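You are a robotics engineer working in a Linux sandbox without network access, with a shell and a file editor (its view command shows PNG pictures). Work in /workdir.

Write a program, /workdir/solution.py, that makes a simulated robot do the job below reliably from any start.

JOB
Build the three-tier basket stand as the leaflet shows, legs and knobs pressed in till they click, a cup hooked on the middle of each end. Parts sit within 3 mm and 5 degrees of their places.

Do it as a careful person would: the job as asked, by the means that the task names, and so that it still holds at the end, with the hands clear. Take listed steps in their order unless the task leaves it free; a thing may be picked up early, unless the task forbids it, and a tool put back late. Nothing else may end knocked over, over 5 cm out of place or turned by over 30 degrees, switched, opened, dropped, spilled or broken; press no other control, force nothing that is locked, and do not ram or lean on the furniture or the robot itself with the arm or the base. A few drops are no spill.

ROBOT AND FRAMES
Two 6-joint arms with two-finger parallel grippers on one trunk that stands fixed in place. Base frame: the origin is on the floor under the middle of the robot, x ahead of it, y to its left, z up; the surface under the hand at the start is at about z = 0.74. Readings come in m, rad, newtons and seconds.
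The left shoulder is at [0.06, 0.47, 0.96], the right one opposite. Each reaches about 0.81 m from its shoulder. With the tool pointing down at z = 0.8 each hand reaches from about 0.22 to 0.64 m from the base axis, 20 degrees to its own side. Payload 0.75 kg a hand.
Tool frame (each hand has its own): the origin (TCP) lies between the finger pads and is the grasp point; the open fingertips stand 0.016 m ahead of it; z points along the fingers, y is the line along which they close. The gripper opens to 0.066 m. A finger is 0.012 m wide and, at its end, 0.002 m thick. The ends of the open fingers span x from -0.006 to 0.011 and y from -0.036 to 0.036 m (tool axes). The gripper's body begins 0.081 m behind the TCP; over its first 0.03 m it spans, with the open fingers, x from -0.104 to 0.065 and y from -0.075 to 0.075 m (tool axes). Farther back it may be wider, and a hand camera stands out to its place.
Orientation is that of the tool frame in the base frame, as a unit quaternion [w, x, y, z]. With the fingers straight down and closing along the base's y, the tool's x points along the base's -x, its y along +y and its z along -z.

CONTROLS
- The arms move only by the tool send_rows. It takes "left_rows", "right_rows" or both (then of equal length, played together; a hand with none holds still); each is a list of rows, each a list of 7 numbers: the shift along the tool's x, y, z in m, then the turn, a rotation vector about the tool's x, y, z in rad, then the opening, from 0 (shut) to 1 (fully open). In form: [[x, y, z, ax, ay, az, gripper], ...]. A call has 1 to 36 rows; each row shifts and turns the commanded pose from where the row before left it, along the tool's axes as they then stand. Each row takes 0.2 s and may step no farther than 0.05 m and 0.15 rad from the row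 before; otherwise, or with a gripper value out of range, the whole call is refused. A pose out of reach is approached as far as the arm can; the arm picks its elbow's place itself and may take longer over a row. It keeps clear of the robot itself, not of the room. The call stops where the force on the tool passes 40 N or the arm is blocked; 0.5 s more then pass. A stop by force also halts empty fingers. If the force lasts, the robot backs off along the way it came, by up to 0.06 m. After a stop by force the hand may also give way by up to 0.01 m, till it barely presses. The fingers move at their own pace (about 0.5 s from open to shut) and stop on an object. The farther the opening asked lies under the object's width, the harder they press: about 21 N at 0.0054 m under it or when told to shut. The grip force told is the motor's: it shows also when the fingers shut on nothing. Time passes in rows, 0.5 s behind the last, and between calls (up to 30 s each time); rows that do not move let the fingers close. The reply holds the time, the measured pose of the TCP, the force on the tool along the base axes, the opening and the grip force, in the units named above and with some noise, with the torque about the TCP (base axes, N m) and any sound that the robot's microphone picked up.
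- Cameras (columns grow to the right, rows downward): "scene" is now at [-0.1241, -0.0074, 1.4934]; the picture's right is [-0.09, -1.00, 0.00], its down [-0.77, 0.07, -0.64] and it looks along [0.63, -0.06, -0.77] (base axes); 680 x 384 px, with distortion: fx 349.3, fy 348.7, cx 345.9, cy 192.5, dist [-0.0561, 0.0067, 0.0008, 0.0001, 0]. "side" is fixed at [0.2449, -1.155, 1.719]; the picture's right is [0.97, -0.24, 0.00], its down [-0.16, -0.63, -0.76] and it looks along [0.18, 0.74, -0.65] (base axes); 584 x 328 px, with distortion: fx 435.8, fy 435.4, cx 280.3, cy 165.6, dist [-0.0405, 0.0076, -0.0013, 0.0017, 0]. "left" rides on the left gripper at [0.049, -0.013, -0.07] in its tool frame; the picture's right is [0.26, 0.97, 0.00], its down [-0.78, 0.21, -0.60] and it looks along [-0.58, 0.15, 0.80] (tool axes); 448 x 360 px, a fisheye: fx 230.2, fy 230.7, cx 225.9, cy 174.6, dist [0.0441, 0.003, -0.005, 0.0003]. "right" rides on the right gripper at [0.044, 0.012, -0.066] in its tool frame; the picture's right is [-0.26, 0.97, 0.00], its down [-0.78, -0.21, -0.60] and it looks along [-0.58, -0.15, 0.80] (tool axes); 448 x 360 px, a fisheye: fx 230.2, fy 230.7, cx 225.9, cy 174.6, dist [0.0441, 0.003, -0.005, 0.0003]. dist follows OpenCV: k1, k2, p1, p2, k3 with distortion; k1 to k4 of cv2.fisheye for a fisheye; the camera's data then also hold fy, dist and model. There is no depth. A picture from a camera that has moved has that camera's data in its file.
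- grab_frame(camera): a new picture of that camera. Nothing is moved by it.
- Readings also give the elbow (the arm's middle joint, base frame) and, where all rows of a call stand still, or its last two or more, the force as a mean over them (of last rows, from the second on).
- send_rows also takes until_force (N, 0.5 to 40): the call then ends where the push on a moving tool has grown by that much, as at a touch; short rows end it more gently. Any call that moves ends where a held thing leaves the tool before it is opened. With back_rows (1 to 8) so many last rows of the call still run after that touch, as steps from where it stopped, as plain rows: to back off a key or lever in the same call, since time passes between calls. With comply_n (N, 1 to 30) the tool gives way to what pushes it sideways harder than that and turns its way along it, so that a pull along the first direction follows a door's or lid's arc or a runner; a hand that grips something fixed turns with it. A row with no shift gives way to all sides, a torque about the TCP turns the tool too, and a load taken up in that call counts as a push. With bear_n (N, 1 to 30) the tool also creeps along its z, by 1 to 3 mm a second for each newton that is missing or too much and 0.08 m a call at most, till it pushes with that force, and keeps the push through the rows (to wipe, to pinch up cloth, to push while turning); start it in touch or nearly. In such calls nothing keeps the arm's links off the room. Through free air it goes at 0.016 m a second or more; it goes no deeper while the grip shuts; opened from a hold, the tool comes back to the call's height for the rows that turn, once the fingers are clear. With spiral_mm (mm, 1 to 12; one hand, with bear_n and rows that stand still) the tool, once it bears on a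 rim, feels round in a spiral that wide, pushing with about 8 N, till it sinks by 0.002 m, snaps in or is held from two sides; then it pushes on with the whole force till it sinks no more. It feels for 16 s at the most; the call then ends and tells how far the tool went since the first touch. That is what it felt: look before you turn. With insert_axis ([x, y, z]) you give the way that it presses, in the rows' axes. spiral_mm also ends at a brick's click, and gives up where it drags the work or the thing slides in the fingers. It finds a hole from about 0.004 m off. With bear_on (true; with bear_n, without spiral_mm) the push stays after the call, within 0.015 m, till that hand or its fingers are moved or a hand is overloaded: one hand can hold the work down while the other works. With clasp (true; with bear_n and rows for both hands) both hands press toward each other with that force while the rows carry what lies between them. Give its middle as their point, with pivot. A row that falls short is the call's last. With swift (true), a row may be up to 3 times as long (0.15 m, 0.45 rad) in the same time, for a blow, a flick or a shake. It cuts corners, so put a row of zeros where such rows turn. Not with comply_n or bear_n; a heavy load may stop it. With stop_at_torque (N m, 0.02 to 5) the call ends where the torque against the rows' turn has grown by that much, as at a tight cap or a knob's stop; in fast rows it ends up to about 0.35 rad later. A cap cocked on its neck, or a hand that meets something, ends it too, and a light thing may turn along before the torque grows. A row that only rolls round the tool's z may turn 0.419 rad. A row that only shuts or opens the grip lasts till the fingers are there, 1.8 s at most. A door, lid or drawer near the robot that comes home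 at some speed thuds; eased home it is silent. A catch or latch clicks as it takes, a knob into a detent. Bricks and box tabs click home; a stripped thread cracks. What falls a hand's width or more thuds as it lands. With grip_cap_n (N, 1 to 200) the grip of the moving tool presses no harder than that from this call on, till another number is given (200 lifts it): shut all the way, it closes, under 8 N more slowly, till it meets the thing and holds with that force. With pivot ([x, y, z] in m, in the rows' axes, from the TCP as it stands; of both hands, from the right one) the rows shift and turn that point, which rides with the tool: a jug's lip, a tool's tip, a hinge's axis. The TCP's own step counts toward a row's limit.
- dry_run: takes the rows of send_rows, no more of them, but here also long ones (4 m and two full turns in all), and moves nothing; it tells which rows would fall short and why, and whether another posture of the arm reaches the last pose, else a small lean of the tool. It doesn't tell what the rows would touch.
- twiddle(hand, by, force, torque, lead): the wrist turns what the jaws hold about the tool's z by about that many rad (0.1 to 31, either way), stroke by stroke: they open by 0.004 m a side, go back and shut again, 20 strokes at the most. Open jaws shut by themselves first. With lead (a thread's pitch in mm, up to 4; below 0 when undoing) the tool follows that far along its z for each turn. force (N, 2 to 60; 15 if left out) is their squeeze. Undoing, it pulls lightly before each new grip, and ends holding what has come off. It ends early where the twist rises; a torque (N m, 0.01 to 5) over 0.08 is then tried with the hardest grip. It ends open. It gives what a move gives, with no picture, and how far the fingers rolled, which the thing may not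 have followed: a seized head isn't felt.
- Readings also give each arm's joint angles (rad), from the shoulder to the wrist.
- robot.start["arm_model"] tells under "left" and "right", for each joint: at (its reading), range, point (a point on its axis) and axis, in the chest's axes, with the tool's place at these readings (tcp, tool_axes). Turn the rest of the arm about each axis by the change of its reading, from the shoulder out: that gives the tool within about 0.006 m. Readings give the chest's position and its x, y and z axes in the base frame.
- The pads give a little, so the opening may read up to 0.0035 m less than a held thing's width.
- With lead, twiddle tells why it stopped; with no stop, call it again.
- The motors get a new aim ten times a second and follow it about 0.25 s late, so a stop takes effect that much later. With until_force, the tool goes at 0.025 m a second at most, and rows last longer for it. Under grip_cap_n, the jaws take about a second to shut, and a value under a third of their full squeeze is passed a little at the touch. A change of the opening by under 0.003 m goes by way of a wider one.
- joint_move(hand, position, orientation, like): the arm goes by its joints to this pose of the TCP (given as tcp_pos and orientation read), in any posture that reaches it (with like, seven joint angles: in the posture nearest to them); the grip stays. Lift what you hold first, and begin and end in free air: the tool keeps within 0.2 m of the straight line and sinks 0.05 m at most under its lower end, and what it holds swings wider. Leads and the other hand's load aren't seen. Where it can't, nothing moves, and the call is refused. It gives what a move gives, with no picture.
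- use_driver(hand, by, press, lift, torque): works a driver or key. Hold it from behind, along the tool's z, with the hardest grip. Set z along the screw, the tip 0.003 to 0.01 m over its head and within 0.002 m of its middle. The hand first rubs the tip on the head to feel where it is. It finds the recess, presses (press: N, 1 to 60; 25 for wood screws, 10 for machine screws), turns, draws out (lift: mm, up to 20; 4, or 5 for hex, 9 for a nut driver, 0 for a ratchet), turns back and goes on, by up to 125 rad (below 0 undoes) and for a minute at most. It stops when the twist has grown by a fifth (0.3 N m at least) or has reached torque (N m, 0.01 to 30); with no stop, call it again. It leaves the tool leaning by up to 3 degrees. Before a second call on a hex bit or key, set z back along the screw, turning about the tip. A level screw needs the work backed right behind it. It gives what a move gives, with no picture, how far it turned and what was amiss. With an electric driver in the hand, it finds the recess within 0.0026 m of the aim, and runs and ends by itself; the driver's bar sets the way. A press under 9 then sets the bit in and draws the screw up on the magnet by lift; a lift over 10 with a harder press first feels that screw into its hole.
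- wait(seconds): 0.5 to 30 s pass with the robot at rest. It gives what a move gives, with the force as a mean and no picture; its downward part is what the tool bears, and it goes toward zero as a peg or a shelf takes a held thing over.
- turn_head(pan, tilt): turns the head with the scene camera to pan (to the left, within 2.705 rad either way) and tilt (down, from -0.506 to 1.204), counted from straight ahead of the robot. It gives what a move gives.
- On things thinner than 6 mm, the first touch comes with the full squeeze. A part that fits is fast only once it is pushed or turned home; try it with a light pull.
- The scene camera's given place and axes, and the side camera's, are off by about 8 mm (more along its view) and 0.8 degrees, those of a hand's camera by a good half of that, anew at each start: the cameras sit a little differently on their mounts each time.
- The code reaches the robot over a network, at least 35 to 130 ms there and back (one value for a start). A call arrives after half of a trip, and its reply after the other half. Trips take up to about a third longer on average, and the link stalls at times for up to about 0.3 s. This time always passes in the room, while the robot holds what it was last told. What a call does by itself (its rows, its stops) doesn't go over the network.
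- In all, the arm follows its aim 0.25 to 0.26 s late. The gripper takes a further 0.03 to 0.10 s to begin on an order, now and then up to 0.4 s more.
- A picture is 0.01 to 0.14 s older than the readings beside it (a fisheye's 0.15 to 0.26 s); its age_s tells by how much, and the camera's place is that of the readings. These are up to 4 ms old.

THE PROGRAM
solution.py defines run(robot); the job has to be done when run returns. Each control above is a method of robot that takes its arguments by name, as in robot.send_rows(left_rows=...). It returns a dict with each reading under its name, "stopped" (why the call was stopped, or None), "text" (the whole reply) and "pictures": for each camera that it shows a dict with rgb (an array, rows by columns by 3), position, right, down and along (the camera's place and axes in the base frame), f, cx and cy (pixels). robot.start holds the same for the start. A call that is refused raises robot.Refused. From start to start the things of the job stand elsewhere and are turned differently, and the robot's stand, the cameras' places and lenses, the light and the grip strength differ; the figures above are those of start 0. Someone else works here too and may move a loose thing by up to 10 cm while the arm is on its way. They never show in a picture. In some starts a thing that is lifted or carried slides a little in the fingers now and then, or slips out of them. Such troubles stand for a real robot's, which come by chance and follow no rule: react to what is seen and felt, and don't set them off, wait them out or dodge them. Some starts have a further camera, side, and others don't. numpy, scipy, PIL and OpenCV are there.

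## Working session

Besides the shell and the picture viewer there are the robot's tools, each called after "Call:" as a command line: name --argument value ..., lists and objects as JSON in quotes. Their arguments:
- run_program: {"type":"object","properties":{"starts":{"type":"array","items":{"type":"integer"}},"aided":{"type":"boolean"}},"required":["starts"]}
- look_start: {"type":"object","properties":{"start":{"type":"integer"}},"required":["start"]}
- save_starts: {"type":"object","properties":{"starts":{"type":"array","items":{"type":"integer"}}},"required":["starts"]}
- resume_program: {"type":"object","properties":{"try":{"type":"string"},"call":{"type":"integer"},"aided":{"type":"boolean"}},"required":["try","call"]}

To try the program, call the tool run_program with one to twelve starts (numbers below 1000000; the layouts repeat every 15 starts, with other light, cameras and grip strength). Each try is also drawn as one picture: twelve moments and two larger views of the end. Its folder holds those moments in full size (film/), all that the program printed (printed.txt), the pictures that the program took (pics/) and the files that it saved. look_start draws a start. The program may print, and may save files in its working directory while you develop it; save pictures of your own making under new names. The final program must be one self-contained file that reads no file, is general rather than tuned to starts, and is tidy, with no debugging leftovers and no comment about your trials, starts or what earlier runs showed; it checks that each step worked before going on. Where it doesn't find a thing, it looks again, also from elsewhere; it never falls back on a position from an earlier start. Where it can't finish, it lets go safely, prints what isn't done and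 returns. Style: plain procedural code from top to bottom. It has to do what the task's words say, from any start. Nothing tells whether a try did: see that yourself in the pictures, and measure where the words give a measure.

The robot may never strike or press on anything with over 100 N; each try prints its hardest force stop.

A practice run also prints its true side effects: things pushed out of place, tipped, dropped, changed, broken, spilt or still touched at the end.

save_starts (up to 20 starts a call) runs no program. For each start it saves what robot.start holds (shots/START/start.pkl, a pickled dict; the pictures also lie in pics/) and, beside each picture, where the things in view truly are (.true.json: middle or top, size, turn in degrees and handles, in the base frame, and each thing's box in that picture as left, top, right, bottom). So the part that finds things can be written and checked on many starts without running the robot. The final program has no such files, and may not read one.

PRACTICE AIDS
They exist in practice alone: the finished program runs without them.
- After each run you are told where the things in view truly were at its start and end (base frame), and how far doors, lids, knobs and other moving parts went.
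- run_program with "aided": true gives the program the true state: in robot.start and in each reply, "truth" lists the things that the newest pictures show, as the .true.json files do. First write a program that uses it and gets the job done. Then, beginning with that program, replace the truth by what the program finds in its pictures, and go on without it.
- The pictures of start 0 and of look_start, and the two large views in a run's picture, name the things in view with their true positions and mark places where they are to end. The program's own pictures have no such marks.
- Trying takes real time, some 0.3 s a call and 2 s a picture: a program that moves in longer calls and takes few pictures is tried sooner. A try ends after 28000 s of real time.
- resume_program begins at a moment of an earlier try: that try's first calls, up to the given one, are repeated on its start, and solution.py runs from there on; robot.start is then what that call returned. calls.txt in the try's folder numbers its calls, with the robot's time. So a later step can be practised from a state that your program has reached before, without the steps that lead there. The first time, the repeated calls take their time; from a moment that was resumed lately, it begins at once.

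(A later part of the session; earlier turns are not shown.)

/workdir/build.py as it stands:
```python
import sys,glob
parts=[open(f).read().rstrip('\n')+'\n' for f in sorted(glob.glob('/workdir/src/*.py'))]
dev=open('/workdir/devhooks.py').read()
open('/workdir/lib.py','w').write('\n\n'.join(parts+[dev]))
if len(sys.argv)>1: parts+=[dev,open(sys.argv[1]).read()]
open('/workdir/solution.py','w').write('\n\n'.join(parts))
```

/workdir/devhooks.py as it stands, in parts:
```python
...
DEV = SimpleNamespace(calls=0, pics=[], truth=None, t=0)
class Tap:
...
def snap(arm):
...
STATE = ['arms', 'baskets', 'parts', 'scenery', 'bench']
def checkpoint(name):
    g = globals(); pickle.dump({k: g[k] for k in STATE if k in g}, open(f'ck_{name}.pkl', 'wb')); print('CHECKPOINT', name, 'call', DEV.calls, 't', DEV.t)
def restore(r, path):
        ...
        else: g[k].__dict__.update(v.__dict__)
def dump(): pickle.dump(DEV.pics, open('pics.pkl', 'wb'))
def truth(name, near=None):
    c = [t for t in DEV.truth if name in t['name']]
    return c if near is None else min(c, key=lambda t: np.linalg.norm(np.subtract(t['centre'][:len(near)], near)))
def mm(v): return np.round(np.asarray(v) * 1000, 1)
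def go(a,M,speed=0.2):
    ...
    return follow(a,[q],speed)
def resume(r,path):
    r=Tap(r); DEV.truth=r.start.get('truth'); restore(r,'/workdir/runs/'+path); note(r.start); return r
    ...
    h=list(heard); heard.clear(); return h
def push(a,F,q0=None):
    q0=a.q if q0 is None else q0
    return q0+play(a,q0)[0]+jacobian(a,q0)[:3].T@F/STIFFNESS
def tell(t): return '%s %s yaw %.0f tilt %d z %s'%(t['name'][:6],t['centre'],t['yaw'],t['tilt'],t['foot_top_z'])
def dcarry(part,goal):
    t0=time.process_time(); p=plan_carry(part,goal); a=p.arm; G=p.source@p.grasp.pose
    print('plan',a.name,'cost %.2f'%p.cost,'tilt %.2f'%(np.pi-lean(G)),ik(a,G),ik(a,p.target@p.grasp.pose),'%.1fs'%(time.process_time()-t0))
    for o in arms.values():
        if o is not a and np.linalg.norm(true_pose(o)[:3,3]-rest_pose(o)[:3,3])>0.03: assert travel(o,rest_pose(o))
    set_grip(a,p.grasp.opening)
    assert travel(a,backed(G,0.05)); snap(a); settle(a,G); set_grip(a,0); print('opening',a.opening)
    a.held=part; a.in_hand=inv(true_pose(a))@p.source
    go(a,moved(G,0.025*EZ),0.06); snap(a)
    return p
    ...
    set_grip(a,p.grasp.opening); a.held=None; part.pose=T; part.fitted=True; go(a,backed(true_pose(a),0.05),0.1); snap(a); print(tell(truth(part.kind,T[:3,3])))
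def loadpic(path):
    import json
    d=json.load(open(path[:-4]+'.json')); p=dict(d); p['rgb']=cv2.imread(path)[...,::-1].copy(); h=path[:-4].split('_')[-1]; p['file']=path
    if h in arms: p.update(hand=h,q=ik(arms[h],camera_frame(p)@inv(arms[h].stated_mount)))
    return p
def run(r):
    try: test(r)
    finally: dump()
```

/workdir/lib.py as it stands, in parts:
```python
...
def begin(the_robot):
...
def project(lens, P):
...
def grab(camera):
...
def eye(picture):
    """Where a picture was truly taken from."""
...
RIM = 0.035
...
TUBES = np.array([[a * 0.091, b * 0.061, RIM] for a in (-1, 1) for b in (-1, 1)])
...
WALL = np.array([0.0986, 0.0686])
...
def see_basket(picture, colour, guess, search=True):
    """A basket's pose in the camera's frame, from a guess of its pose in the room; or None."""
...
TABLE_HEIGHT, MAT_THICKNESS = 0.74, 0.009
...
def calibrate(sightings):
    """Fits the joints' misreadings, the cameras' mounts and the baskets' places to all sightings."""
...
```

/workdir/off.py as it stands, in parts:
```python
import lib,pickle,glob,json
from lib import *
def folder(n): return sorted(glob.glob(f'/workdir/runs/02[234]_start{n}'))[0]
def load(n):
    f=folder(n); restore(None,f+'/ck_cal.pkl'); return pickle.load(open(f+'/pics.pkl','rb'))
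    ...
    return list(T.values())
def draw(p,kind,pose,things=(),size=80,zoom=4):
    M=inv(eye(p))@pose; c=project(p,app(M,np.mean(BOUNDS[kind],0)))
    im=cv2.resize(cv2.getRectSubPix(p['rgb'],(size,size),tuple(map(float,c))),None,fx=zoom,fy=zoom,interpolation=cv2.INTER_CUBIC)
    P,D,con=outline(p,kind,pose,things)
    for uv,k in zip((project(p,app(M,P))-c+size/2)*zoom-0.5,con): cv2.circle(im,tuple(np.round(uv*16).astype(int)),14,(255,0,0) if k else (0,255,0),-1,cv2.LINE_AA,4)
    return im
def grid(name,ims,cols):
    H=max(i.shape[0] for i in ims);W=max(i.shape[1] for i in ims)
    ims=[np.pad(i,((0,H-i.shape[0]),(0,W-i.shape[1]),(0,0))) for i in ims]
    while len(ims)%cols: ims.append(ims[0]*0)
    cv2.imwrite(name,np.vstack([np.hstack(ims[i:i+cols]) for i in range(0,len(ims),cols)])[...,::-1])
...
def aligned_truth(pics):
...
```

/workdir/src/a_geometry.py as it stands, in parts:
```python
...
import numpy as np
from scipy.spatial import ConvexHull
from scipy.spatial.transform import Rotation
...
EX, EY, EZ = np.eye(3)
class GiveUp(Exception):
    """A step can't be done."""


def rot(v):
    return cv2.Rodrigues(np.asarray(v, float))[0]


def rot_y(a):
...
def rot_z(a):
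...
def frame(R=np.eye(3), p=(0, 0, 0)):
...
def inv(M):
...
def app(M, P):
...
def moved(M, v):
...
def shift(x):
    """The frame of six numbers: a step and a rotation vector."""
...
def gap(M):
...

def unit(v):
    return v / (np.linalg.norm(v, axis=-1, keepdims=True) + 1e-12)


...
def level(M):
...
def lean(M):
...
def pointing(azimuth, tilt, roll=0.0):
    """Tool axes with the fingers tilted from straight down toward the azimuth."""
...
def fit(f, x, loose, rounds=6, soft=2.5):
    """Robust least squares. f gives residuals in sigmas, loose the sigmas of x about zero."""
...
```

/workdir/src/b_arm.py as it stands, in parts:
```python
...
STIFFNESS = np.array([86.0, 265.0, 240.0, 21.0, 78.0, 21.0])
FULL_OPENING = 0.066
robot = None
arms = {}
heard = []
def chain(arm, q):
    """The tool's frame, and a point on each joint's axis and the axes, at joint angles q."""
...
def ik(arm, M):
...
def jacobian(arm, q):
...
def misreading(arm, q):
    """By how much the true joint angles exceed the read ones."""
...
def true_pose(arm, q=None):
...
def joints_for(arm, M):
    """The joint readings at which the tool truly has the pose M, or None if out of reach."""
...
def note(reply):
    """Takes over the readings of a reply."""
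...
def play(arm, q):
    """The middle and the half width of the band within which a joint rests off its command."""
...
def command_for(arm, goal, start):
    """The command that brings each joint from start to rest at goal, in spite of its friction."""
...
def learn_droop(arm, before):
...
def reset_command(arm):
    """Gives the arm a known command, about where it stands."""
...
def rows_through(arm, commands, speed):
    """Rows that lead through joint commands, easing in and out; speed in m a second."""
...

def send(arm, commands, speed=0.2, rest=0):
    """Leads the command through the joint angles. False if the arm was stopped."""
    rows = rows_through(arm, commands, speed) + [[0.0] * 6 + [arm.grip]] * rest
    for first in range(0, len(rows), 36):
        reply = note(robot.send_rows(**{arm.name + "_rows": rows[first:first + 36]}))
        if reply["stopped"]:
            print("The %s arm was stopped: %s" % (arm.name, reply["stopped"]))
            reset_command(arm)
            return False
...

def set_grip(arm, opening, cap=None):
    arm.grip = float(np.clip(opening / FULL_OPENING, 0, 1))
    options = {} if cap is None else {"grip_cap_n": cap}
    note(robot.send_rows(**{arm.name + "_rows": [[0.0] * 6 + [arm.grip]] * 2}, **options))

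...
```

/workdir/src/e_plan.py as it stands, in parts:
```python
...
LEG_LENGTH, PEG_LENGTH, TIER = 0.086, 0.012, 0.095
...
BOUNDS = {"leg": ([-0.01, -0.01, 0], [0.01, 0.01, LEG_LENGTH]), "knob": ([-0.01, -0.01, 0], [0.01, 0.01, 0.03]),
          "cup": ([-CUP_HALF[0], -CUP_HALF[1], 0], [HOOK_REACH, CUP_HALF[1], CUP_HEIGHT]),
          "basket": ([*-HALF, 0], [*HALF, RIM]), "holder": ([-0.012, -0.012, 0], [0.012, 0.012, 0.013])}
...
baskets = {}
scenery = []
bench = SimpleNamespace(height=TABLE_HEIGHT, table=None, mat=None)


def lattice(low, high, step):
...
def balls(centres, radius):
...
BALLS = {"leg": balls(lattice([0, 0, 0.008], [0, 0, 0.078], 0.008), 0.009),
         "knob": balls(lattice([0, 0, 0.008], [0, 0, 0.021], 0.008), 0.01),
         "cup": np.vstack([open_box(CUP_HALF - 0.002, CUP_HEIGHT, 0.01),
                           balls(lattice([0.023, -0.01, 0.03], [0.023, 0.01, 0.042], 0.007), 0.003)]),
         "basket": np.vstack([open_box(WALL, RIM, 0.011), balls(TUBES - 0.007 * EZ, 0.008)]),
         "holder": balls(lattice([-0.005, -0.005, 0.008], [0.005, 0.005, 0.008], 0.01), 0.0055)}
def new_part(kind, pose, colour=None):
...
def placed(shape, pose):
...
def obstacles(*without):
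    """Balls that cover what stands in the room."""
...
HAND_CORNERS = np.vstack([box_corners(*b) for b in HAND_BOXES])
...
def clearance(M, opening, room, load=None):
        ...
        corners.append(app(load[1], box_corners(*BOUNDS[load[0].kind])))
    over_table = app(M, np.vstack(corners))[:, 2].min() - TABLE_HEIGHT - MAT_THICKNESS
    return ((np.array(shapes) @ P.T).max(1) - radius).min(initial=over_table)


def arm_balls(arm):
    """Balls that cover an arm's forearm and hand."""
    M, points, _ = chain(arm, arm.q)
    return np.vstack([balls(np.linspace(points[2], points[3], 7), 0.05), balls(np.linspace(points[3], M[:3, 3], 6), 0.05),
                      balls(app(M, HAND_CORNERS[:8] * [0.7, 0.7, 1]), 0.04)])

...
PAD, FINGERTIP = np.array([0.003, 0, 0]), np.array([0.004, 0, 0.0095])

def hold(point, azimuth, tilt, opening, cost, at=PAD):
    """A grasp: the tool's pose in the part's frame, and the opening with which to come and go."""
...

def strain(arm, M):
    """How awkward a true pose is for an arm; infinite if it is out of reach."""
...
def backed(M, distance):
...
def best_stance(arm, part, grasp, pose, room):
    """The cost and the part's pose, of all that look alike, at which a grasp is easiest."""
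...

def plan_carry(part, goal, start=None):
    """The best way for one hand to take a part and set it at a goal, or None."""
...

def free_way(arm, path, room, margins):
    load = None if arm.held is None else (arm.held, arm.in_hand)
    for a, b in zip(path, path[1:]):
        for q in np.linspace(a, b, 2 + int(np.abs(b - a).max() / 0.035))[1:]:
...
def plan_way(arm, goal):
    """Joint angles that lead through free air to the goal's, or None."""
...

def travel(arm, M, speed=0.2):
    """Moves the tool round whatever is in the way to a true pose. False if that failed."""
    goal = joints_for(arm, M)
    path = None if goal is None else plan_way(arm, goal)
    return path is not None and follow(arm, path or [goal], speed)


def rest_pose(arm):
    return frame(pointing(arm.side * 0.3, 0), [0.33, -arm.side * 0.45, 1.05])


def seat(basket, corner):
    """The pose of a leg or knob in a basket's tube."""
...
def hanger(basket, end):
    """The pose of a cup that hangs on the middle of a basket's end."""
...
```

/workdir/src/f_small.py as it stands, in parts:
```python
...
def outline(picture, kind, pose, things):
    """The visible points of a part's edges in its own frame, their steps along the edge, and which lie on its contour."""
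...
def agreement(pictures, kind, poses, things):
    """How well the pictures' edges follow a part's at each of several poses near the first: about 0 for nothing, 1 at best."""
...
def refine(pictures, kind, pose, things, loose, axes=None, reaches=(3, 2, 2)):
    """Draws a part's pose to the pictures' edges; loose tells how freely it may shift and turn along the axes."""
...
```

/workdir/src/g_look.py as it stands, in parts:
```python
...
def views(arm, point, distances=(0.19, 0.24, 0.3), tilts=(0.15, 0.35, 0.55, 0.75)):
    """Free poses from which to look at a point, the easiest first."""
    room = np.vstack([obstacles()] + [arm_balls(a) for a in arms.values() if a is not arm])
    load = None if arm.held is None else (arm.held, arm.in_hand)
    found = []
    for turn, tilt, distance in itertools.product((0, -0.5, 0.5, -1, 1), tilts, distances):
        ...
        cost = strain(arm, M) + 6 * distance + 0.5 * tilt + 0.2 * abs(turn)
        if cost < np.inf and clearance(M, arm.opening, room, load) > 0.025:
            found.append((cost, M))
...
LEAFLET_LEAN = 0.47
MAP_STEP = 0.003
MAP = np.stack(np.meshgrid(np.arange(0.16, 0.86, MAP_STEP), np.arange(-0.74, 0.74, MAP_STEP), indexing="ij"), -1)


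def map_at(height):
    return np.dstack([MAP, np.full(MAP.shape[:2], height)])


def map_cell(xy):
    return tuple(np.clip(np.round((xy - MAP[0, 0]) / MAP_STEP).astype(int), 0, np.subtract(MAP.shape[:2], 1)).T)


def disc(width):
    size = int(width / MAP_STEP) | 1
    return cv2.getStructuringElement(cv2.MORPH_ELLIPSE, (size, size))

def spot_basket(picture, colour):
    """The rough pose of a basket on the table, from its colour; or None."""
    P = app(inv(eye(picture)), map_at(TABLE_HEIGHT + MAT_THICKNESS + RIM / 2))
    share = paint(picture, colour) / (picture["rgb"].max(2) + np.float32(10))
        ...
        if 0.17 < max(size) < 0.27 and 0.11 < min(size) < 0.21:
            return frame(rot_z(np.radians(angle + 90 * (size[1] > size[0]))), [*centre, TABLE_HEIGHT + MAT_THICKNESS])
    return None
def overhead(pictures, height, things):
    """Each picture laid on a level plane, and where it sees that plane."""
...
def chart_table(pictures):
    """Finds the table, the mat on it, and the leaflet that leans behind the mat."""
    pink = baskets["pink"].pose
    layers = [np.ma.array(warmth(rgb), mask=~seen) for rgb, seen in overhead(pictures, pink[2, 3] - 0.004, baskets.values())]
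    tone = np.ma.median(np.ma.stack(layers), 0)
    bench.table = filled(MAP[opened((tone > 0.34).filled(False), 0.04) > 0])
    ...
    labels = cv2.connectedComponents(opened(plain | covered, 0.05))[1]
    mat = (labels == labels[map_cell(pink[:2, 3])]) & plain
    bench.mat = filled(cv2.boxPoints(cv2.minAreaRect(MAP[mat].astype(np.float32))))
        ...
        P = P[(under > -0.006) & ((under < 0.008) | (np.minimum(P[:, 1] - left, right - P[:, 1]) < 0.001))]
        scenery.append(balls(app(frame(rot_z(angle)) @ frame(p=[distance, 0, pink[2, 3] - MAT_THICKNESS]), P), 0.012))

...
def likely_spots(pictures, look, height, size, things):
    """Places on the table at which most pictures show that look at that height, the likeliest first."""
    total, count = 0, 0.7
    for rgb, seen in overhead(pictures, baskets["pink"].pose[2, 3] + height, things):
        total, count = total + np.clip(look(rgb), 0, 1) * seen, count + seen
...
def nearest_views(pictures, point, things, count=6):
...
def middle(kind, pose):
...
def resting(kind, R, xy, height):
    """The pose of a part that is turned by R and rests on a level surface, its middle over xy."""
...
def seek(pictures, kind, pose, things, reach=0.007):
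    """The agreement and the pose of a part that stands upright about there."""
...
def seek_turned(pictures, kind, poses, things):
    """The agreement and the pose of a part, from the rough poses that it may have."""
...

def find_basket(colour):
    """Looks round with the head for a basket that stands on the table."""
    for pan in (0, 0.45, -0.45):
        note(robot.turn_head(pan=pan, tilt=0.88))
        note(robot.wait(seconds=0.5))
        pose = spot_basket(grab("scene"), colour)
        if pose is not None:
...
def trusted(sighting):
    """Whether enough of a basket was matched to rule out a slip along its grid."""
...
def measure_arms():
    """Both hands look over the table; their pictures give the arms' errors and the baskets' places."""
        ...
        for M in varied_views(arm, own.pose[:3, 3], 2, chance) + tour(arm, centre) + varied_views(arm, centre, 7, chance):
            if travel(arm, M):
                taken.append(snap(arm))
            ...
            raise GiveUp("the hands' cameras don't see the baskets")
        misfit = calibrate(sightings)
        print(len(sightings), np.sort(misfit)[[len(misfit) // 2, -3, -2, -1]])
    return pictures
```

```bash
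cd /workdir
python3 - <<'E'
import re
p='/workdir/src/a_geometry.py'; s=open(p).read()
s=s.replace('''    """A step can't be done."""
''','''    """A step can't be done."""


class Setback(Exception):
    """A step went wrong and may be tried again."""
''').replace("from scipy.spatial import ConvexHull","from scipy.optimize import linear_sum_assignment\nfrom scipy.spatial import ConvexHull")
s=s.replace('''def unit(v):''','''def apart(A, B):
    return np.linalg.norm(A[:3, 3] - B[:3, 3])


def unit(v):''')
open(p,'w').write(s)

p='/workdir/src/b_arm.py'; s=open(p).read()
a=s.index('def send('); b=s.index('def set_grip')
s=s[:a]+'''def send(arm, commands, speed=0.2):
    """Leads the command through the joint angles."""
    rows = rows_through(arm, commands, speed) + [[0.0] * 6 + [arm.grip]]
    for first in range(0, len(rows), 36):
        reply = note(robot.send_rows(**{arm.name + "_rows": rows[first:first + 36]}))
        if reply["stopped"]:
            reset_command(arm)
            raise Setback("the %s arm was stopped: %s" % (arm.name, reply["stopped"]))
    arm.command = np.array(commands[-1])


def follow(arm, path, speed=0.2, free=True):
    """Moves along joint angles; in free air the arm also learns how it sags."""
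    path = [arm.q] + list(path)
    send(arm, [command_for(arm, b, a) for a, b in zip(path, path[1:])], speed)
    if free:
        learn_droop(arm, path[-2])


def line(arm, goal):
    """Joint angles along the straight way of the tool to a true pose."""
    start = true_pose(arm)
    x = gap(inv(start) @ goal)
    count = 1 + int(np.linalg.norm(x[:3]) / 0.025 + np.linalg.norm(x[3:]) / 0.2)
    ways = [start @ shift(x * k / count) for k in range(1, count + 1)]
    return [q - misreading(arm, q - arm.offset) for q in (ik(arm, M) for M in ways)]


def settle(arm, goal, within=0.0009, point=(0, 0, 0), tries=4):
    """Brings the tool straight to a true pose, till a point of it is within so much of its place."""
    for _ in range(tries):
        follow(arm, line(arm, goal), 0.08)
        off = np.linalg.norm(app(true_pose(arm), point) - app(goal, point))
        if off < within or off > 0.007:
            break


def advance(arm, goal, lag=0.005):
    """Feels its way straight to a true pose; draws back if something is in the way."""
    start = true_pose(arm)
    x = gap(inv(start) @ goal)
    count = 1 + int(np.linalg.norm(x[:3]) / 0.014)
    for k in range(1, count + 1):
        M = start @ shift(x * k / count)
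        follow(arm, line(arm, M), 0.05, free=False)
        if (M - true_pose(arm))[:3, 3] @ unit((goal - start)[:3, 3]) > lag:
            follow(arm, line(arm, start), 0.05)
            raise Setback("something is in the way of the %s hand" % arm.name)


def press(arm, force):
    """Bears straight down with so many newtons on what the hand touches."""
    send(arm, [arm.q + play(arm, arm.q)[0] - jacobian(arm, arm.q)[2] * force / STIFFNESS], 0.03)


'''+s[b:]
s=s.replace('''def set_grip(arm, opening, cap=None):
    arm.grip = float(np.clip(opening / FULL_OPENING, 0, 1))
    options = {} if cap is None else {"grip_cap_n": cap}
    note(robot.send_rows(**{arm.name + "_rows": [[0.0] * 6 + [arm.grip]] * 2}, **options))''','''def set_grip(arm, opening):
    grip = float(np.clip(opening / FULL_OPENING, 0, 1))
    if grip != arm.grip:
        arm.grip = grip
        note(robot.send_rows(**{arm.name + "_rows": [[0.0] * 6 + [grip]] * 3}))


def other(arm):
    return arms["left" if arm.name == "right" else "right"]''')
open(p,'w').write(s)

p='/workdir/src/e_plan.py'; s=open(p).read()
s=s.replace('''bench = SimpleNamespace(height=TABLE_HEIGHT, table=None, mat=None)
''','''
MAP_STEP = 0.003
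MAP = np.stack(np.meshgrid(np.arange(0.16, 0.86, MAP_STEP), np.arange(-0.74, 0.74, MAP_STEP), indexing="ij"), -1)
bench = SimpleNamespace(top=TABLE_HEIGHT + MAT_THICKNESS, table=None, mat=np.ones(MAP.shape[:2], bool))


def map_cell(P):
    return tuple(np.clip(np.round((P[..., :2] - MAP[0, 0]) / MAP_STEP).astype(int), 0, np.subtract(MAP.shape[:2], 1)).T)


def ground(P):
    """The height of the mat or the table under places."""
    return bench.top - MAT_THICKNESS * ~bench.mat[map_cell(P)]
''')
s=s.replace('''    over_table = app(M, np.vstack(corners))[:, 2].min() - TABLE_HEIGHT - MAT_THICKNESS
    return ((np.array(shapes) @ P.T).max(1) - radius).min(initial=over_table)''','''    corners = app(M, np.vstack(corners))
    return ((np.array(shapes) @ P.T).max(1) - radius).min(initial=(corners[:, 2] - ground(corners)).min())''')
s=s.replace('''def arm_balls(arm):
    """Balls that cover an arm's forearm and hand."""
    M, points, _ = chain(arm, arm.q)
    return np.vstack([balls(np.linspace(points[2], points[3], 7), 0.05), balls(np.linspace(points[3], M[:3, 3], 6), 0.05),
                      balls(app(M, HAND_CORNERS[:8] * [0.7, 0.7, 1]), 0.04)])''','''def surroundings(arm):
    """Balls that cover the room and the other arm with its load."""
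    partner = other(arm)
    M, points, _ = chain(partner, partner.q + misreading(partner, partner.q))
    load = [] if partner.held is None else [placed(BALLS[partner.held.kind], M @ partner.in_hand)]
    return np.vstack([obstacles(), balls(np.linspace(points[2], points[3], 7), 0.05), balls(np.linspace(points[3], M[:3, 3], 6), 0.05),
                      balls(app(M, HAND_CORNERS[:8] * [0.7, 0.7, 1]), 0.04)] + load)


def load_of(arm):
    return None if arm.held is None else (arm.held, arm.in_hand)''')
a=s.index('def hold('); b=s.index('def strain')
s=s[:a]+'''def hold(point, azimuth, tilt, width, opening, cost, at=PAD):
    """A grasp: the tool's pose in the part's frame, the width held, and the opening with which to come and go."""
    R = pointing(azimuth, tilt)
    return SimpleNamespace(pose=frame(R, point - R @ at), width=width, opening=opening, cost=cost)


ACROSS, ALONG = (-np.pi / 2, np.pi / 2), (0, np.pi)
GRASPS = {
    "leg": [hold(0.052 * EZ, 0, t, 0.016, 0.034, abs(t - 0.5)) for t in np.arange(0.2, 1.11, 0.1)]
    + [hold(0.052 * EZ, 0, t, 0.016, 0.034, 1.5, FINGERTIP) for t in np.arange(0.8, 1.41, 0.1)],
    "knob": [hold(0.0197 * EZ, 0, t, 0.02, 0.038, 0.5 * abs(t - 0.4), FINGERTIP) for t in np.arange(0, 1.41, 0.1)],
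    "basket": [hold([x, s * WALL[1], 0.027], a, t, 0.0027, 0.026, 6 * abs(x) + 0.3 * t)
               for x in (-0.05, -0.025, 0, 0.025, 0.05) for s in (-1, 1) for a in ALONG for t in (0, 0.2, 0.4, 0.6)]
    + [hold([s * WALL[0], y, 0.027], a, t, 0.0027, 0.026, 0.3 + 6 * abs(y) + 0.3 * t)
       for y in (-0.02, 0, 0.02) for s in (-1, 1) for a in ACROSS for t in (0, 0.2, 0.4, 0.6)],
    "cup": [hold([0, 0, 0.033], a, t, 0.05, 0.066, 0.3 * t) for a in ALONG for t in (0, 0.2, 0.4, 0.6, 0.8)]
    + [hold([0.004, 0, 0.036], a, t, 0.043, 0.06, 0.3 + 0.3 * t, FINGERTIP) for a in ACROSS for t in (0, 0.2, 0.4, 0.6, 0.8)],
}
SPINS = {"leg": 36, "knob": 36, "basket": 2, "cup": 1}


'''+s[b:]
a=s.index('def plan_carry'); b=s.index('def free_way')
s=s[:a]+'''def stances(part, pose, room, among=None):
    """The cost and the stance of each hand and grasp with which a part can be held at a pose."""
    keys = itertools.product(arms, range(len(GRASPS[part.kind]))) if among is None else among
    found = {key: best_stance(arms[key[0]], part, GRASPS[part.kind][key[1]], pose, room) for key in keys}
    return {key: stance for key, stance in found.items() if stance[1] is not None}


def cheapest(part, takings, settings):
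    """The best hand and grasp that serve both to take a part and to set it, or None."""
    plans = [SimpleNamespace(arm=arms[key[0]], grasp=GRASPS[part.kind][key[1]], source=takings[key][1],
                             cost=GRASPS[part.kind][key[1]].cost + takings[key][0] + settings[key][0])
             for key in takings if key in settings]
    return min(plans, key=lambda plan: plan.cost, default=None)


'''+s[b:]
s=s.replace('''    load = None if arm.held is None else (arm.held, arm.in_hand)
    for a, b in zip(path''','''    for a, b in zip(path''').replace('''    room = np.vstack([obstacles()] + [arm_balls(a) for a in arms.values() if a is not arm])
    load = None if arm.held is None else (arm.held, arm.in_hand)
    margins, detours = [], []''','''    room, margins, detours = surroundings(arm), [], []''').replace("arm.opening, room, load)","arm.opening, room, load_of(arm))")
s=s.replace('''def travel(arm, M, speed=0.2):
    """Moves the tool round whatever is in the way to a true pose. False if that failed."""
    goal = joints_for(arm, M)
    path = None if goal is None else plan_way(arm, goal)
    return path is not None and follow(arm, path or [goal], speed)


def rest_pose(arm):
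    return frame(pointing(arm.side * 0.3, 0), [0.33, -arm.side * 0.45, 1.05])
''','''def reach(arm, M):
    """Moves the tool round whatever is in the way to a true pose. False if there is no way."""
    goal = joints_for(arm, M)
    path = None if goal is None else plan_way(arm, goal)
    if path is not None:
        follow(arm, path or [goal])
    return path is not None


def travel(arm, M):
    if not reach(arm, M):
        raise Setback("the %s hand finds no free way" % arm.name)


def park(arm):
    rest = frame(pointing(arm.side * 0.3, 0), [0.33, -arm.side * 0.45, 1.05])
    if apart(true_pose(arm), rest) > 0.03:
        travel(arm, rest)
''')
open(p,'w').write(s)

p='/workdir/src/g_look.py'; s=open(p).read()
s=s.replace('''    room = np.vstack([obstacles()] + [arm_balls(a) for a in arms.values() if a is not arm])
    load = None if arm.held is None else (arm.held, arm.in_hand)
    found = []''','''    room, found = surroundings(arm), []''').replace("room, load)","room, load_of(arm))")
s=re.sub(r"MAP_STEP = 0.003\nMAP = .*\n","",s)
s=re.sub(r"def map_cell.*?\n\n\n","",s,flags=re.S,count=1)
s=re.sub(r"def ground.*?\n\n\n","",s,flags=re.S,count=1)
s=re.sub(r"def park.*?\n\n\n","",s,flags=re.S,count=1)
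s=s.replace("def spot_basket(picture, colour):","def spot_basket(picture, colour, height):").replace("map_at(TABLE_HEIGHT + MAT_THICKNESS + RIM / 2)","map_at(height + RIM / 2)").replace("[*centre, TABLE_HEIGHT + MAT_THICKNESS])","[*centre, height])")
s=s.replace('''def find_basket(colour):
    """Looks round with the head for a basket that stands on the table."""
''','''def find_basket(colour, height):
    """Looks round with the head for a basket that stands at that height."""
    for arm in arms.values():
        park(arm)
''').replace('spot_basket(grab("scene"), colour)','spot_basket(grab("scene"), colour, height)')
s=s.replace('''    pink = baskets["pink"].pose
    layers''','''    pink = baskets["pink"].pose
    bench.top = pink[2, 3]
    layers''').replace("overhead(pictures, pink[2, 3] - 0.004","overhead(pictures, bench.top - 0.004").replace("0, pink[2, 3] - MAT_THICKNESS]","0, bench.top - MAT_THICKNESS]").replace('overhead(pictures, baskets["pink"].pose[2, 3] + height','overhead(pictures, bench.top + height').replace("map_cell(pink[:2, 3])","map_cell(pink[:3, 3])")
s=s.replace("            if travel(arm, M):","            if reach(arm, M):").replace('''        print(len(sightings), np.sort(misfit)[[len(misfit) // 2, -3, -2, -1]])\n''','').replace("misfit = calibrate(sightings)","calibrate(sightings)")
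s+='''

# ---------------------------------------------------------------- finding the parts

LYING = rot_y(np.pi / 2)
SURE = 0.42


def known(*without):
    left_out = list(without) + [arm.held for arm in arms.values()]
    return [p for p in parts if p.pose is not None and not any(p is x for x in left_out)]


def occupied(kind, pose):
    """Whether a part at that pose would lie in another."""
    own, room = placed(BALLS[kind], pose), np.vstack([placed(BALLS[p.kind], p.pose) for p in known() if p.kind != "holder"])
    depth = own[:, None, 3] + room[:, 3] - np.linalg.norm(own[:, None, :3] - room[:, :3], axis=2)
    return depth.max() > (0.003 if kind == "cup" else 0.007)


def standing_at(pictures, kind, xy):
    things = known()
    heights = {float(h) for h in ground(xy + lattice([-0.03, -0.03, 0], [0.03, 0.03, 0], 0.03)[:, :2])}
    pictures = nearest_views(pictures, middle(kind, resting(kind, np.eye(3), xy, ground(xy))), things)
    if kind == "cup":
        return [seek_turned(pictures, kind, [resting(kind, rot_z(a), xy, ground(xy)) for a in np.arange(10) * np.pi / 5], things)]
    return [seek(pictures, kind, resting(kind, np.eye(3), xy, h), things) for h in heights]


SEARCHES = [("leg", standing_at, whiteness, 0.083, 0.012, 24), ("cup", standing_at, blueness, 0.02, 0.045, 4),
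            ("knob", standing_at, whiteness, 0.024, 0.018, 14)]


def find_parts(pictures):
    """Seeks the parts whose places aren't known. True if none is missing."""
    for kind, test, look, height, size, count in SEARCHES:
        missing = [p for p in parts if p.kind == kind and p.pose is None]
        if missing:
            spots = likely_spots(pictures, look, height, size, [p for p in known() if p.kind in ("basket", "cup")])
            found = [f for xy in spots[:count] for f in test(pictures, kind, xy)]
            for score, pose in sorted(found, key=lambda f: -f[0]):
                if missing and score > SURE and not occupied(kind, pose):
                    missing.pop().pose = pose
    return all(p.pose is not None for p in parts)


def find_holders(pictures):
    for xy in likely_spots(pictures, brownness, 0.01, 0.024, baskets.values())[:20]:
        legs = [p.pose for p in known() if p.kind == "leg" and np.linalg.norm(p.pose[:2, 3] - xy) < 0.012]
        score, pose = (1, legs[0]) if legs else max(standing_at(pictures, "holder", xy), key=lambda f: f[0])
        if score > SURE and all(apart(p.pose, pose) > 0.02 for p in parts if p.kind == "holder"):
            new_part("holder", frame(p=[*pose[:2, 3], bench.top]))


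def look_at(arm, point, count, **choice):
    """Pictures of a point from up to so many different places."""
    poses = []
    for M in views(arm, point, **choice):
        if len(poses) < count and all(apart(M, earlier) > 0.07 for earlier in poses) and reach(arm, M):
            poses.append(M)
            yield snap(arm)


def search(near, pictures=()):
    """Looks for the missing parts, first about a place and then all over the table."""
    pictures = list(pictures)
    centre = baskets["pink"].pose[:3, 3]
    arm = min(arms.values(), key=lambda a: np.linalg.norm(a.shoulder - near))
    rounds = [[(arm, np.r_[near[:2], bench.top], 3)]]
    rounds += [[(a, centre + [x, -a.side * y, 0], 1) for x in (-0.17, 0.0, 0.15) for y in (0.5, 0.33, 0.16)] + [(a, centre - 0.15 * EX, 2)]
               for a in (arm, other(arm))]
    for looks in rounds:
        for arm, point, count in looks:
            park(other(arm))
            if arm.held is None:
                set_grip(arm, FULL_OPENING)
            pictures += look_at(arm, point, count, distances=(0.24, 0.3, 0.36))
        if find_parts(pictures):
            return
    raise GiveUp("a %s isn't to be found" % next(p.name for p in parts if p.pose is None))


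def survey():
    for colour in ("pink", "yellow", "green"):
        baskets[colour] = new_part("basket", find_basket(colour, bench.top), colour)
    baskets["pink"].fitted = True
    pictures = measure_arms()
    chart_table(pictures)
    for kind in ["leg"] * 8 + ["knob"] * 4 + ["cup"] * 2:
        new_part(kind, None)
    complete = find_parts(pictures)
    find_holders(pictures)
    if not complete:
        search(baskets["pink"].pose[:3, 3] - 0.15 * EX, pictures)


def levelled(sighting):
    """The level pose that best fits a sighting of a basket."""
    seen = eye(sighting.picture) @ sighting.pose
    noise = 2 * sighting.cov + np.diag([0.0003] * 3 + [0.003] * 3) ** 2
    scale = np.linalg.cholesky(np.linalg.inv(noise)).T
    x = fit(lambda x: scale @ gap(inv(seen) @ level(seen) @ shift(x)), np.zeros(6), [0.01] * 3 + [1e-6] * 2 + [0.1], rounds=2, soft=100)[0]
    return level(seen) @ shift(x)


def sight(arm, basket, guess, point=None):
    """A sighting of a basket by a hand's camera, or None."""
    for picture in look_at(arm, middle("basket", guess) if point is None else point, 3):
        sighting = see_basket(picture, basket.colour, guess)
        if trusted(sighting):
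            return sighting
    return None


def locate_basket(arm, basket, point=None):
    """Measures where a basket stands; the whole stand goes along with a basket of it."""
    for _ in range(2):
        sighting = sight(arm, basket, basket.pose, point)
        pose = find_basket(basket.colour, basket.pose[2, 3]) if sighting is None else levelled(sighting)
        if pose[:3, 0] @ basket.pose[:3, 0] < 0:
            pose = pose @ frame(rot_z(np.pi))
        change = pose @ inv(basket.pose)
        for part in [p for p in parts if p.fitted] if basket.fitted else [basket]:
            part.pose = change @ part.pose
        if sighting is not None:
            return sighting
        point = None
    raise Setback("the %s can't be made out" % basket.name)
'''
open(p,'w').write(s)
E
cat > src/h_job.py <<'E'
# ---------------------------------------------------------------- taking and setting down

def relocate(pictures, part, reach=0.012):
    """Draws a loose part's pose to fresh pictures. False if they don't show it there."""
    things, pose = known(part), part.pose
    poses = [pose] + [moved(pose, step) for step in lattice([-reach, -reach, 0], [reach, reach, 0], 0.001)]
    pose = poses[agreement(pictures, part.kind, poses, things).argmax()]
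    turn = [0.02, 0.02, 0.05] if part.kind == "cup" or lean(pose) > 0.3 else [1e-5] * 3
    pose = refine(pictures, part.kind, pose, things, [0.003, 0.003, 0.0006] + turn, reaches=(4, 3, 2))
    score = agreement(pictures, part.kind, [pose], things)[0]
    log("relocate", part, pictures, pose, score)
    if score > 0.3:
        part.pose = pose
    return score > 0.3


def check_load(arm, picture):
    """Measures from the hand's own picture how a small part lies in the fingers."""
    if not holding(arm):
        raise Setback("the %s has slipped out" % arm.held.name)
    kind, tool = arm.held.kind, true_pose(arm, picture["q"])
    axes = tool @ frame(p=PAD)
    pose = tool @ arm.in_hand
    pose = refine([picture], kind, pose, [], [0.002, 0.001, 0.002, 0.01, 0.03, 0.01], axes, reaches=(5, 3, 3))
    log("load", arm.held, [picture], pose, agreement([picture], kind, [pose], [])[0], tool @ arm.in_hand)


def holding(arm):
    return arm.held is not None and max(arm.grasp.width - 0.004, 0.0008) < arm.opening < arm.grasp.width + 0.003


def let_go(arm, pose):
    """Opens the hand round a part that has come to that pose, and draws the hand back."""
    press(arm, 0)
    set_grip(arm, arm.grasp.opening)
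    arm.held.pose, arm.held = pose, None
    follow(arm, line(arm, backed(true_pose(arm), 0.05)), 0.08)


def take(part, plan):
    arm, grasp = plan.arm, plan.grasp
    stance = inv(part.pose) @ plan.source
    park(other(arm))
    set_grip(arm, grasp.opening)
    planned = part.pose
    if part.kind == "basket":
        locate_basket(arm, part)
    else:
        travel(arm, backed(plan.source @ grasp.pose, 0.05))
        picture = snap(arm)
        if not relocate([picture], part):
            part.pose = None
            search(planned[:3, 3])
            raise Setback("the %s isn't where it was" % part.name)
    goal = part.pose @ stance @ grasp.pose
    if apart(goal, plan.source @ grasp.pose) > 0.015:
        raise Setback("the %s has moved" % part.name)
    if part.kind == "basket":
        travel(arm, backed(goal, 0.05))
    settle(arm, backed(goal, 0.027), 0.0012)
    advance(arm, goal)
    settle(arm, goal, 0.0012, tries=2)
    arm.in_hand = inv(true_pose(arm)) @ part.pose @ stance
    arm.in_hand[1, 3] = inv(grasp.pose)[1, 3]
    set_grip(arm, 0)
    arm.held, arm.grasp = part, grasp
    log("grip", arm)
    if not holding(arm):
        let_go(arm, part.pose)
        raise Setback("the fingers missed the %s" % part.name)
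    follow(arm, line(arm, moved(true_pose(arm), 0.028 * EZ)), 0.05)
    if part.kind != "basket":
        check_load(arm, snap(arm))


def pose_to_set(arm, goal):
    """The tool's pose at which the held part is at the goal or a pose that looks alike."""
    grasp = SimpleNamespace(pose=inv(arm.in_hand), opening=arm.grasp.opening)
    target = best_stance(arm, arm.held, grasp, goal, obstacles())[1]
    if target is None:
        raise Setback("the %s hand can't bring the %s there" % (arm.name, arm.held.name))
    return target @ grasp.pose


def free_spots(part, room):
    """Poses in which a part can stand on the table, well clear of all else."""
    size = np.linalg.norm(np.ptp(BOUNDS[part.kind], axis=0)[:2]) / 2
    flat = sum(cv2.erode(area.astype(np.uint8), disc(2 * size + 0.04)) for area in (bench.mat, bench.table & ~bench.mat)) > 0
    spots = MAP[::7, ::7][flat[::7, ::7]]
    free = np.array([(np.linalg.norm(room[:, :2] - xy, axis=1) - room[:, 3]).min() for xy in spots]) - size
    turns = np.arange(8) * np.pi / 4 if SPINS[part.kind] < 4 else [0]
    return [resting(part.kind, rot_z(turn), xy, ground(xy)) for xy in spots[free > 0.028] for turn in turns]


def plan_relay(part, takings, settings, room, later):
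    """A place to which one of the takings brings a part, and from which one of the settings takes it on."""
    def rough(pose, keys):
        return min(np.linalg.norm(pose[:2, 3] - arms[name].shoulder[:2]) for name in {key[0] for key in keys})

    spots = sorted(free_spots(part, np.vstack([room, later])), key=lambda pose: max(rough(pose, takings), rough(pose, settings), 0.5)
                   + 0.2 * apart(pose, part.pose))
    plans = []
    for pose in spots[:160]:
        first = cheapest(part, takings, stances(part, pose, room, takings))
        second = first and cheapest(part, stances(part, pose, later, settings), settings)
        if second:
            plans.append((first.cost + second.cost, first, pose))
        if len(plans) == 12:
            break
    if not plans:
        raise GiveUp("no hand can bring the %s to its place" % part.name)
    return min(plans, key=lambda plan: plan[0])[1:]


def set_down(arm, pose):
    goal = pose_to_set(arm, pose)
    travel(arm, moved(goal, 0.025 * EZ))
    settle(arm, moved(goal, 0.006 * EZ), 0.0015)
    follow(arm, line(arm, moved(goal, -0.002 * EZ)), 0.02, free=False)
    let_go(arm, moved(pose, (true_pose(arm) - goal)[:3, 3] * [1, 1, 0]))


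def fetch(part, goal):
    """Takes a part so that it can be set at the goal, if need be by way of another place. Gives the arm."""
    for _ in range(3):
        room = obstacles(part)
        takings, settings = stances(part, part.pose, room), stances(part, goal, room)
        if not takings or not settings:
            raise GiveUp("no hand gets at the %s or its place" % part.name)
        plan = cheapest(part, takings, settings)
        log("plan", part, plan)
        if plan is not None:
            take(part, plan)
            return plan.arm
        plan, spot = plan_relay(part, takings, settings, room, room)
        take(part, plan)
        set_down(plan.arm, spot)
    raise Setback("the %s can't be taken the right way" % part.name)


# ---------------------------------------------------------------- the steps of the job

def press_in(arm, basket, corner):
    """Presses the held leg or knob into a basket's tube till it clicks."""
    part = arm.held
    locate_basket(arm, basket, app(basket.pose, TUBES[corner] * 0.5))
    place = seat(basket, corner)
    travel(arm, moved(pose_to_set(arm, place), 0.025 * EZ))
    check_load(arm, snap(arm))
    goal, foot = pose_to_set(arm, place), arm.in_hand[:3, 3]
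    settle(arm, moved(goal, 0.016 * EZ), point=foot)
    heard.clear()
    follow(arm, line(arm, moved(goal, 0.002 * EZ)), 0.025, free=False)
    log("enter", arm, place)
    if app(true_pose(arm), foot)[2] - place[2, 3] > 0.008:
        follow(arm, line(arm, moved(goal, 0.025 * EZ)), 0.05)
        raise Setback("the %s missed its hole" % part.name)
    for force in (7, 12, 17):
        press(arm, force)
        log("press", arm, place)
        if "snap" in heard and force > 7:
            break
    let_go(arm, place)
    part.fitted = True
    log("done", arm, part)


def stack(arm, lower):
    """Sets the held basket on the legs that stand in the lower one."""
    basket, observer = arm.held, other(arm)
    locate_basket(observer, lower)
    park(observer)
    place = moved(lower.pose, TIER * EZ)
    travel(arm, moved(pose_to_set(arm, place), 0.04 * EZ))
    guess = true_pose(arm) @ arm.in_hand
    sighting = sight(observer, basket, guess)
    if sighting is None:
        raise Setback("the %s isn't seen in the hand" % basket.name)
    arm.in_hand = inv(true_pose(arm)) @ eye(sighting.picture) @ sighting.pose
    log("held", guess, true_pose(arm) @ arm.in_hand, sighting)
    goal = pose_to_set(arm, place)
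    place = goal @ arm.in_hand
    settle(arm, moved(goal, 0.02 * EZ), point=arm.in_hand[:3, 3])
    advance(arm, moved(goal, -0.001 * EZ))
    sighting = see_basket(snap(observer), basket.colour, place)
    log("held", place, eye(sighting.picture) @ sighting.pose, sighting)
    let_go(arm, place)
    sighting = see_basket(snap(observer), basket.colour, place)
    log("held", place, eye(sighting.picture) @ sighting.pose, sighting)
    basket.fitted = True


def hang(arm, basket, end):
    """Hooks the held cup over the middle of a basket's end."""
    cup = arm.held
    locate_basket(arm, basket, app(basket.pose, [end * 0.04, 0, RIM]))
    place = hanger(basket, end)
    outward = -place[:3, 0]
    travel(arm, moved(pose_to_set(arm, place), 0.03 * EZ + 0.015 * outward))
    check_load(arm, snap(arm))
    goal = pose_to_set(arm, place)
    settle(arm, moved(goal, 0.018 * EZ + 0.005 * outward), point=middle("cup", arm.in_hand))
    for up, out in ((0.017, -0.002), (0.008, -0.0035), (0.001, -0.001)):
        follow(arm, line(arm, moved(goal, up * EZ + out * outward)), 0.025, free=False)
        log("enter", arm, place)
    let_go(arm, place)
    cup.fitted = True
    log("done", arm, cup)


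def recover():
    """Makes sure of what each hand holds after a setback."""
    for arm in arms.values():
        if arm.held is not None and not holding(arm):
            part, place = arm.held, true_pose(arm)[:3, 3]
            arm.held = None
            if part.kind == "basket":
                part.pose = find_basket(part.colour, bench.top)
            else:
                part.pose = None
                search(place)


def fit_part(choose, goal, finish, *where):
    """Takes a part to its place, and begins again after a setback."""
    for _ in range(8):
        try:
            recover()
            arm = next((a for a in arms.values() if a.held is not None), None) or fetch(choose(), goal())
            finish(arm, *where)
            return
        except Setback as trouble:
            print("Again, since %s." % trouble)
    raise GiveUp("it went wrong too often")


def nearest_part(kind, places):
    """The loose part for the first of the places, leaving suitable ones for the others."""
    loose = [p for p in known() if p.kind == kind and not p.fitted]
    return loose[linear_sum_assignment([[apart(place, p.pose) ** 2 for p in loose] for place in places])[1][0]]


def fill_corners(kind, basket):
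    corners = sorted(range(4), key=lambda c: -round(seat(basket, c)[0, 3], 1))
    for k, corner in enumerate(corners):
        fit_part(lambda: nearest_part(kind, [seat(basket, c) for c in corners[k:]]), lambda: seat(basket, corner), press_in, basket, corner)


def add_basket(basket, lower):
    fit_part(lambda: basket, lambda: moved(lower.pose, TIER * EZ), stack, lower)


def add_cups(basket):
    for ends in ((-1, 1), (1,)):
        fit_part(lambda: nearest_part("cup", [hanger(basket, e) for e in ends]), lambda: hanger(basket, ends[0]), hang, basket, ends[0])


def clear_the_way():
    """Moves the knobs and cups that no hand would get at beside the finished stand."""
    pink = baskets["pink"]
    top = SimpleNamespace(pose=moved(pink.pose, 2 * TIER * EZ))
    tiers = [moved(pink.pose, k * TIER * EZ) for k in range(3)]
    stand = [placed(BALLS["basket"], M) for M in tiers] + [placed(BALLS["leg"], M @ frame(p=t - PEG_LENGTH * EZ)) for M in tiers[:2] for t in TUBES]
    for part in [p for p in parts if p.kind in ("knob", "cup")]:
        later = np.vstack([obstacles(part, *[p for p in parts if p.kind in ("leg", "basket")])] + stand)
        ease = min((cost for cost, _ in stances(part, part.pose, later).values()), default=np.inf)
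        log("ease", part, ease)
        if ease > 1.2:
            places = [seat(top, c) for c in range(4)] if part.kind == "knob" else [hanger(top, e) for e in (-1, 1)]
            settings = stances(part, min(places, key=lambda place: apart(place, part.pose)), later)
            room = obstacles(part)
            plan, spot = plan_relay(part, stances(part, part.pose, room), settings, room, later)
            take(part, plan)
            set_down(plan.arm, spot)
E
python3 - <<'E'
s=open('/workdir/devhooks.py').read()
a=s.index('def go('); b=s.index('def resume(')
s=s[:a]+s[b:]
a=s.index('def push('); b=s.index('def tell(')
s=s[:a]+s[b:]
a=s.index('def dcarry('); b=s.index('def loadpic(')
s=s[:a]+'''def draw(p,kind,pose,things=(),size=80,zoom=4,also=None):
    M=inv(eye(p))@pose; c=project(p,app(M,np.mean(BOUNDS[kind],0)))
    im=cv2.resize(cv2.getRectSubPix(p['rgb'],(size,size),tuple(map(float,c))),None,fx=zoom,fy=zoom,interpolation=cv2.INTER_CUBIC)
    for X,col in ((also,(0,255,255)),(pose,(255,0,0))):
        if X is None: continue
        P,D,con=outline(p,kind,X,things)
        for uv in (project(p,app(inv(eye(p))@X,P))-c+size/2)*zoom-0.5: cv2.circle(im,tuple(np.round(uv*16).astype(int)),14,col,-1,cv2.LINE_AA,4)
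    return im
DEV.log=[]
def log(what,*a):
    import copy
    if what in('relocate','load'):
        part,pics,pose,score=a[:4]; old=a[4] if len(a)>4 else part.pose; arm=arms[pics[0]['hand']]; A=true_pose(arm)[:3,:3] if what=='load' else np.eye(3)
        d=np.r_[A.T@(pose-old)[:3,3],A.T@gap(pose@inv(old))[3:]]; txt='%s %.2f %s'%(part.kind,score,mm(d))
        DEV.log.append(dict(what=what,kind=part.kind,pic=pics[0],pose=pose,old=old,score=score,call=DEV.calls))
    elif what=='grip': txt='%.1f'%(a[0].opening*1000)
    elif what=='plan':
        part,p=a; txt='%s at %s '%(part.name,mm(part.pose[:3,3]))+('NONE' if p is None else '%s cost %.2f tilt %.1f'%(p.arm.name,p.cost,np.pi-lean(p.grasp.pose)))
    elif what in('enter','press'):
        arm,place=a; txt='%s F%s %s'%(mm(app(true_pose(arm),arm.in_hand[:3,3])-place[:3,3]),arm.force,heard)
    elif what=='done':
        arm,part=a; snap(arm); txt=tell(truth(part.kind,part.pose[:3,3])) if DEV.truth else ''
    elif what=='held': txt='%s %s'%(mm(gap(inv(a[0])@a[1])),a[2].count)
    elif what=='ease': txt='%s %s %.2f'%(a[0].kind,mm(a[0].pose[:3,3]),a[1])
    else: txt=' '.join(map(str,a))
    print('[%d] %s %s'%(DEV.calls,what,txt))
'''+s[b:]
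s=s.replace("def dump(): pickle.dump(DEV.pics, open('pics.pkl', 'wb'))","""def dump():
    for p in DEV.pics: p.pop('tensor',None); p.pop('grain',None)
    pickle.dump(DEV.pics, open('pics.pkl', 'wb')); pickle.dump(DEV.log, open('log.pkl', 'wb'))""")
s=s.replace("print('CHECKPOINT', name, 'call', DEV.calls, 't', DEV.t)","print('CHECKPOINT', name, 'call', DEV.calls, 't', DEV.t, 'cpu %.0f'%time.process_time())")
open('/workdir/devhooks.py','w').write(s)
s=open('/workdir/off.py').read()
a=s.index('def draw('); b=s.index('def grid(')
open('/workdir/off.py','w').write(s[:a]+s[b:])
E
python3 build.py exp11.py
cat > t8.py <<'E'
from off import *
import time,sys
for n in map(int,sys.argv[1:]):
    scenery.clear(); bench.mat=np.ones(MAP.shape[:2],bool); pics=load(n); t0=time.time(); baskets['pink'].fitted=True
    chart_table(pics)
    for kind in ["leg"] * 8 + ["knob"] * 4 + ["cup"] * 2: new_part(kind, None)
    ok=find_parts(pics); find_holders(pics); T=aligned_truth(pics)
    err=[min(np.linalg.norm(c-middle(p.kind,p.pose)) for k,c,t in T if k==p.kind) for p in known() if p.kind not in('holder','basket')]
    print(n,ok,len(parts)-17,np.round(mm(err)).astype(int),'%.0fs'%(time.time()-t0))
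    pickle.dump({k:getattr(lib,k) for k in STATE},open(folder(n)+'/ck_parts.pkl','wb'))
E
(python3 t8.py 0 1 2 3 4 5 6 7 > tmp/a.txt 2>&1 & python3 t8.py 8 9 10 11 12 13 14 > tmp/b.txt 2>&1; wait); cat tmp/a.txt tmp/b.txt
```

```text
0 True 12 [3 1 1 1 2 3 1 4 1 1 2 2 3 3] 18s
1 True 12 [2 2 2 3 3 3 2 2 2 1 1 1 2 2] 16s
2 True 12 [1 2 2 1 2 2 2 2 2 1 1 1 1 2] 12s
3 True 12 [2 2 3 2 2 2 2 2 3 2 1 1 0 2] 15s
4 True 12 [3 3 4 2 2 4 2 2 2 1 2 3 2 4] 15s
5 True 12 [2 2 2 2 3 2 2 2 2 2 2 2 6 3] 17s
6 True 12 [2 2 2 2 2 3 3 2 1 2 2 2 2 2] 12s
7 True 12 [2 2 3 3 2 3 1 1 2 2 2 2 2 3] 11s
8 True 12 [3 3 3 2 1 2 3 2 1 1 2 1 3 3] 17s
9 True 12 [2 2 3 2 2 2 2 2 1 1 2 1 1 3] 14s
10 True 12 [3 2 2 4 2 4 2 6 2 2 4 2 3 6] 14s
11 True 12 [4 2 3 4 2 2 2 4 8 5 1 2 3 2] 16s
12 True 12 [2 2 2 2 2 4 2 4 1 0 1 1 1 4] 15s
13 True 12 [3 2 2 2 2 3 4 2 2 3 1 1 2 3] 17s
14 True 12 [2 1 2 3 3 2 2 3 2 1 2 3 4 3] 15s
```

```bash
cd /workdir
cat > full.py <<'E'
def test(r):
    r=Tap(r); DEV.truth=r.start.get('truth'); begin(r)
    pink=lambda: baskets['pink']
    steps=[('survey',survey),('clear',clear_the_way),('legs1',lambda:fill_corners('leg',baskets['pink'])),('yellow',lambda:add_basket(baskets['yellow'],baskets['pink'])),
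      ('legs2',lambda:fill_corners('leg',baskets['yellow'])),('green',lambda:add_basket(baskets['green'],baskets['yellow'])),
      ('knobs',lambda:fill_corners('knob',baskets['green'])),('cups',lambda:add_cups(baskets['green'])),('end',lambda:[park(a) for a in arms.values()])]
    for name,f in steps:
        f(); checkpoint(name)
E
python3 - <<'E'
s=open('/workdir/devhooks.py').read()
a=s.index('def run(r):')
s=s[:a]+'''_print=print
DEV.lines=[]
def print(*a,**k):
    t=' '.join(map(str,a)); DEV.lines.append(t); open('dev.txt','a').write(t+'\\n')
    if not t.startswith('[') and not t.startswith('CHECK') or __name__=='lib': _print(t[:200])
def run(r):
    try: test(r)
    except (GiveUp,Setback) as e: print('FAILED',repr(e),'call',DEV.calls)
    finally: dump()
'''
s=s.replace("open('dev.txt','a').write(t+'\\n')","__name__=='lib' or open('dev.txt','a').write(t+'\\n')")
open('/workdir/devhooks.py','w').write(s)
s=open('/workdir/off.py').read().replace("from lib import *\n","from lib import *\ndel print\n")
open('/workdir/off.py','w').write(s)
E
python3 build.py full.py
```

```text
(no output)
```

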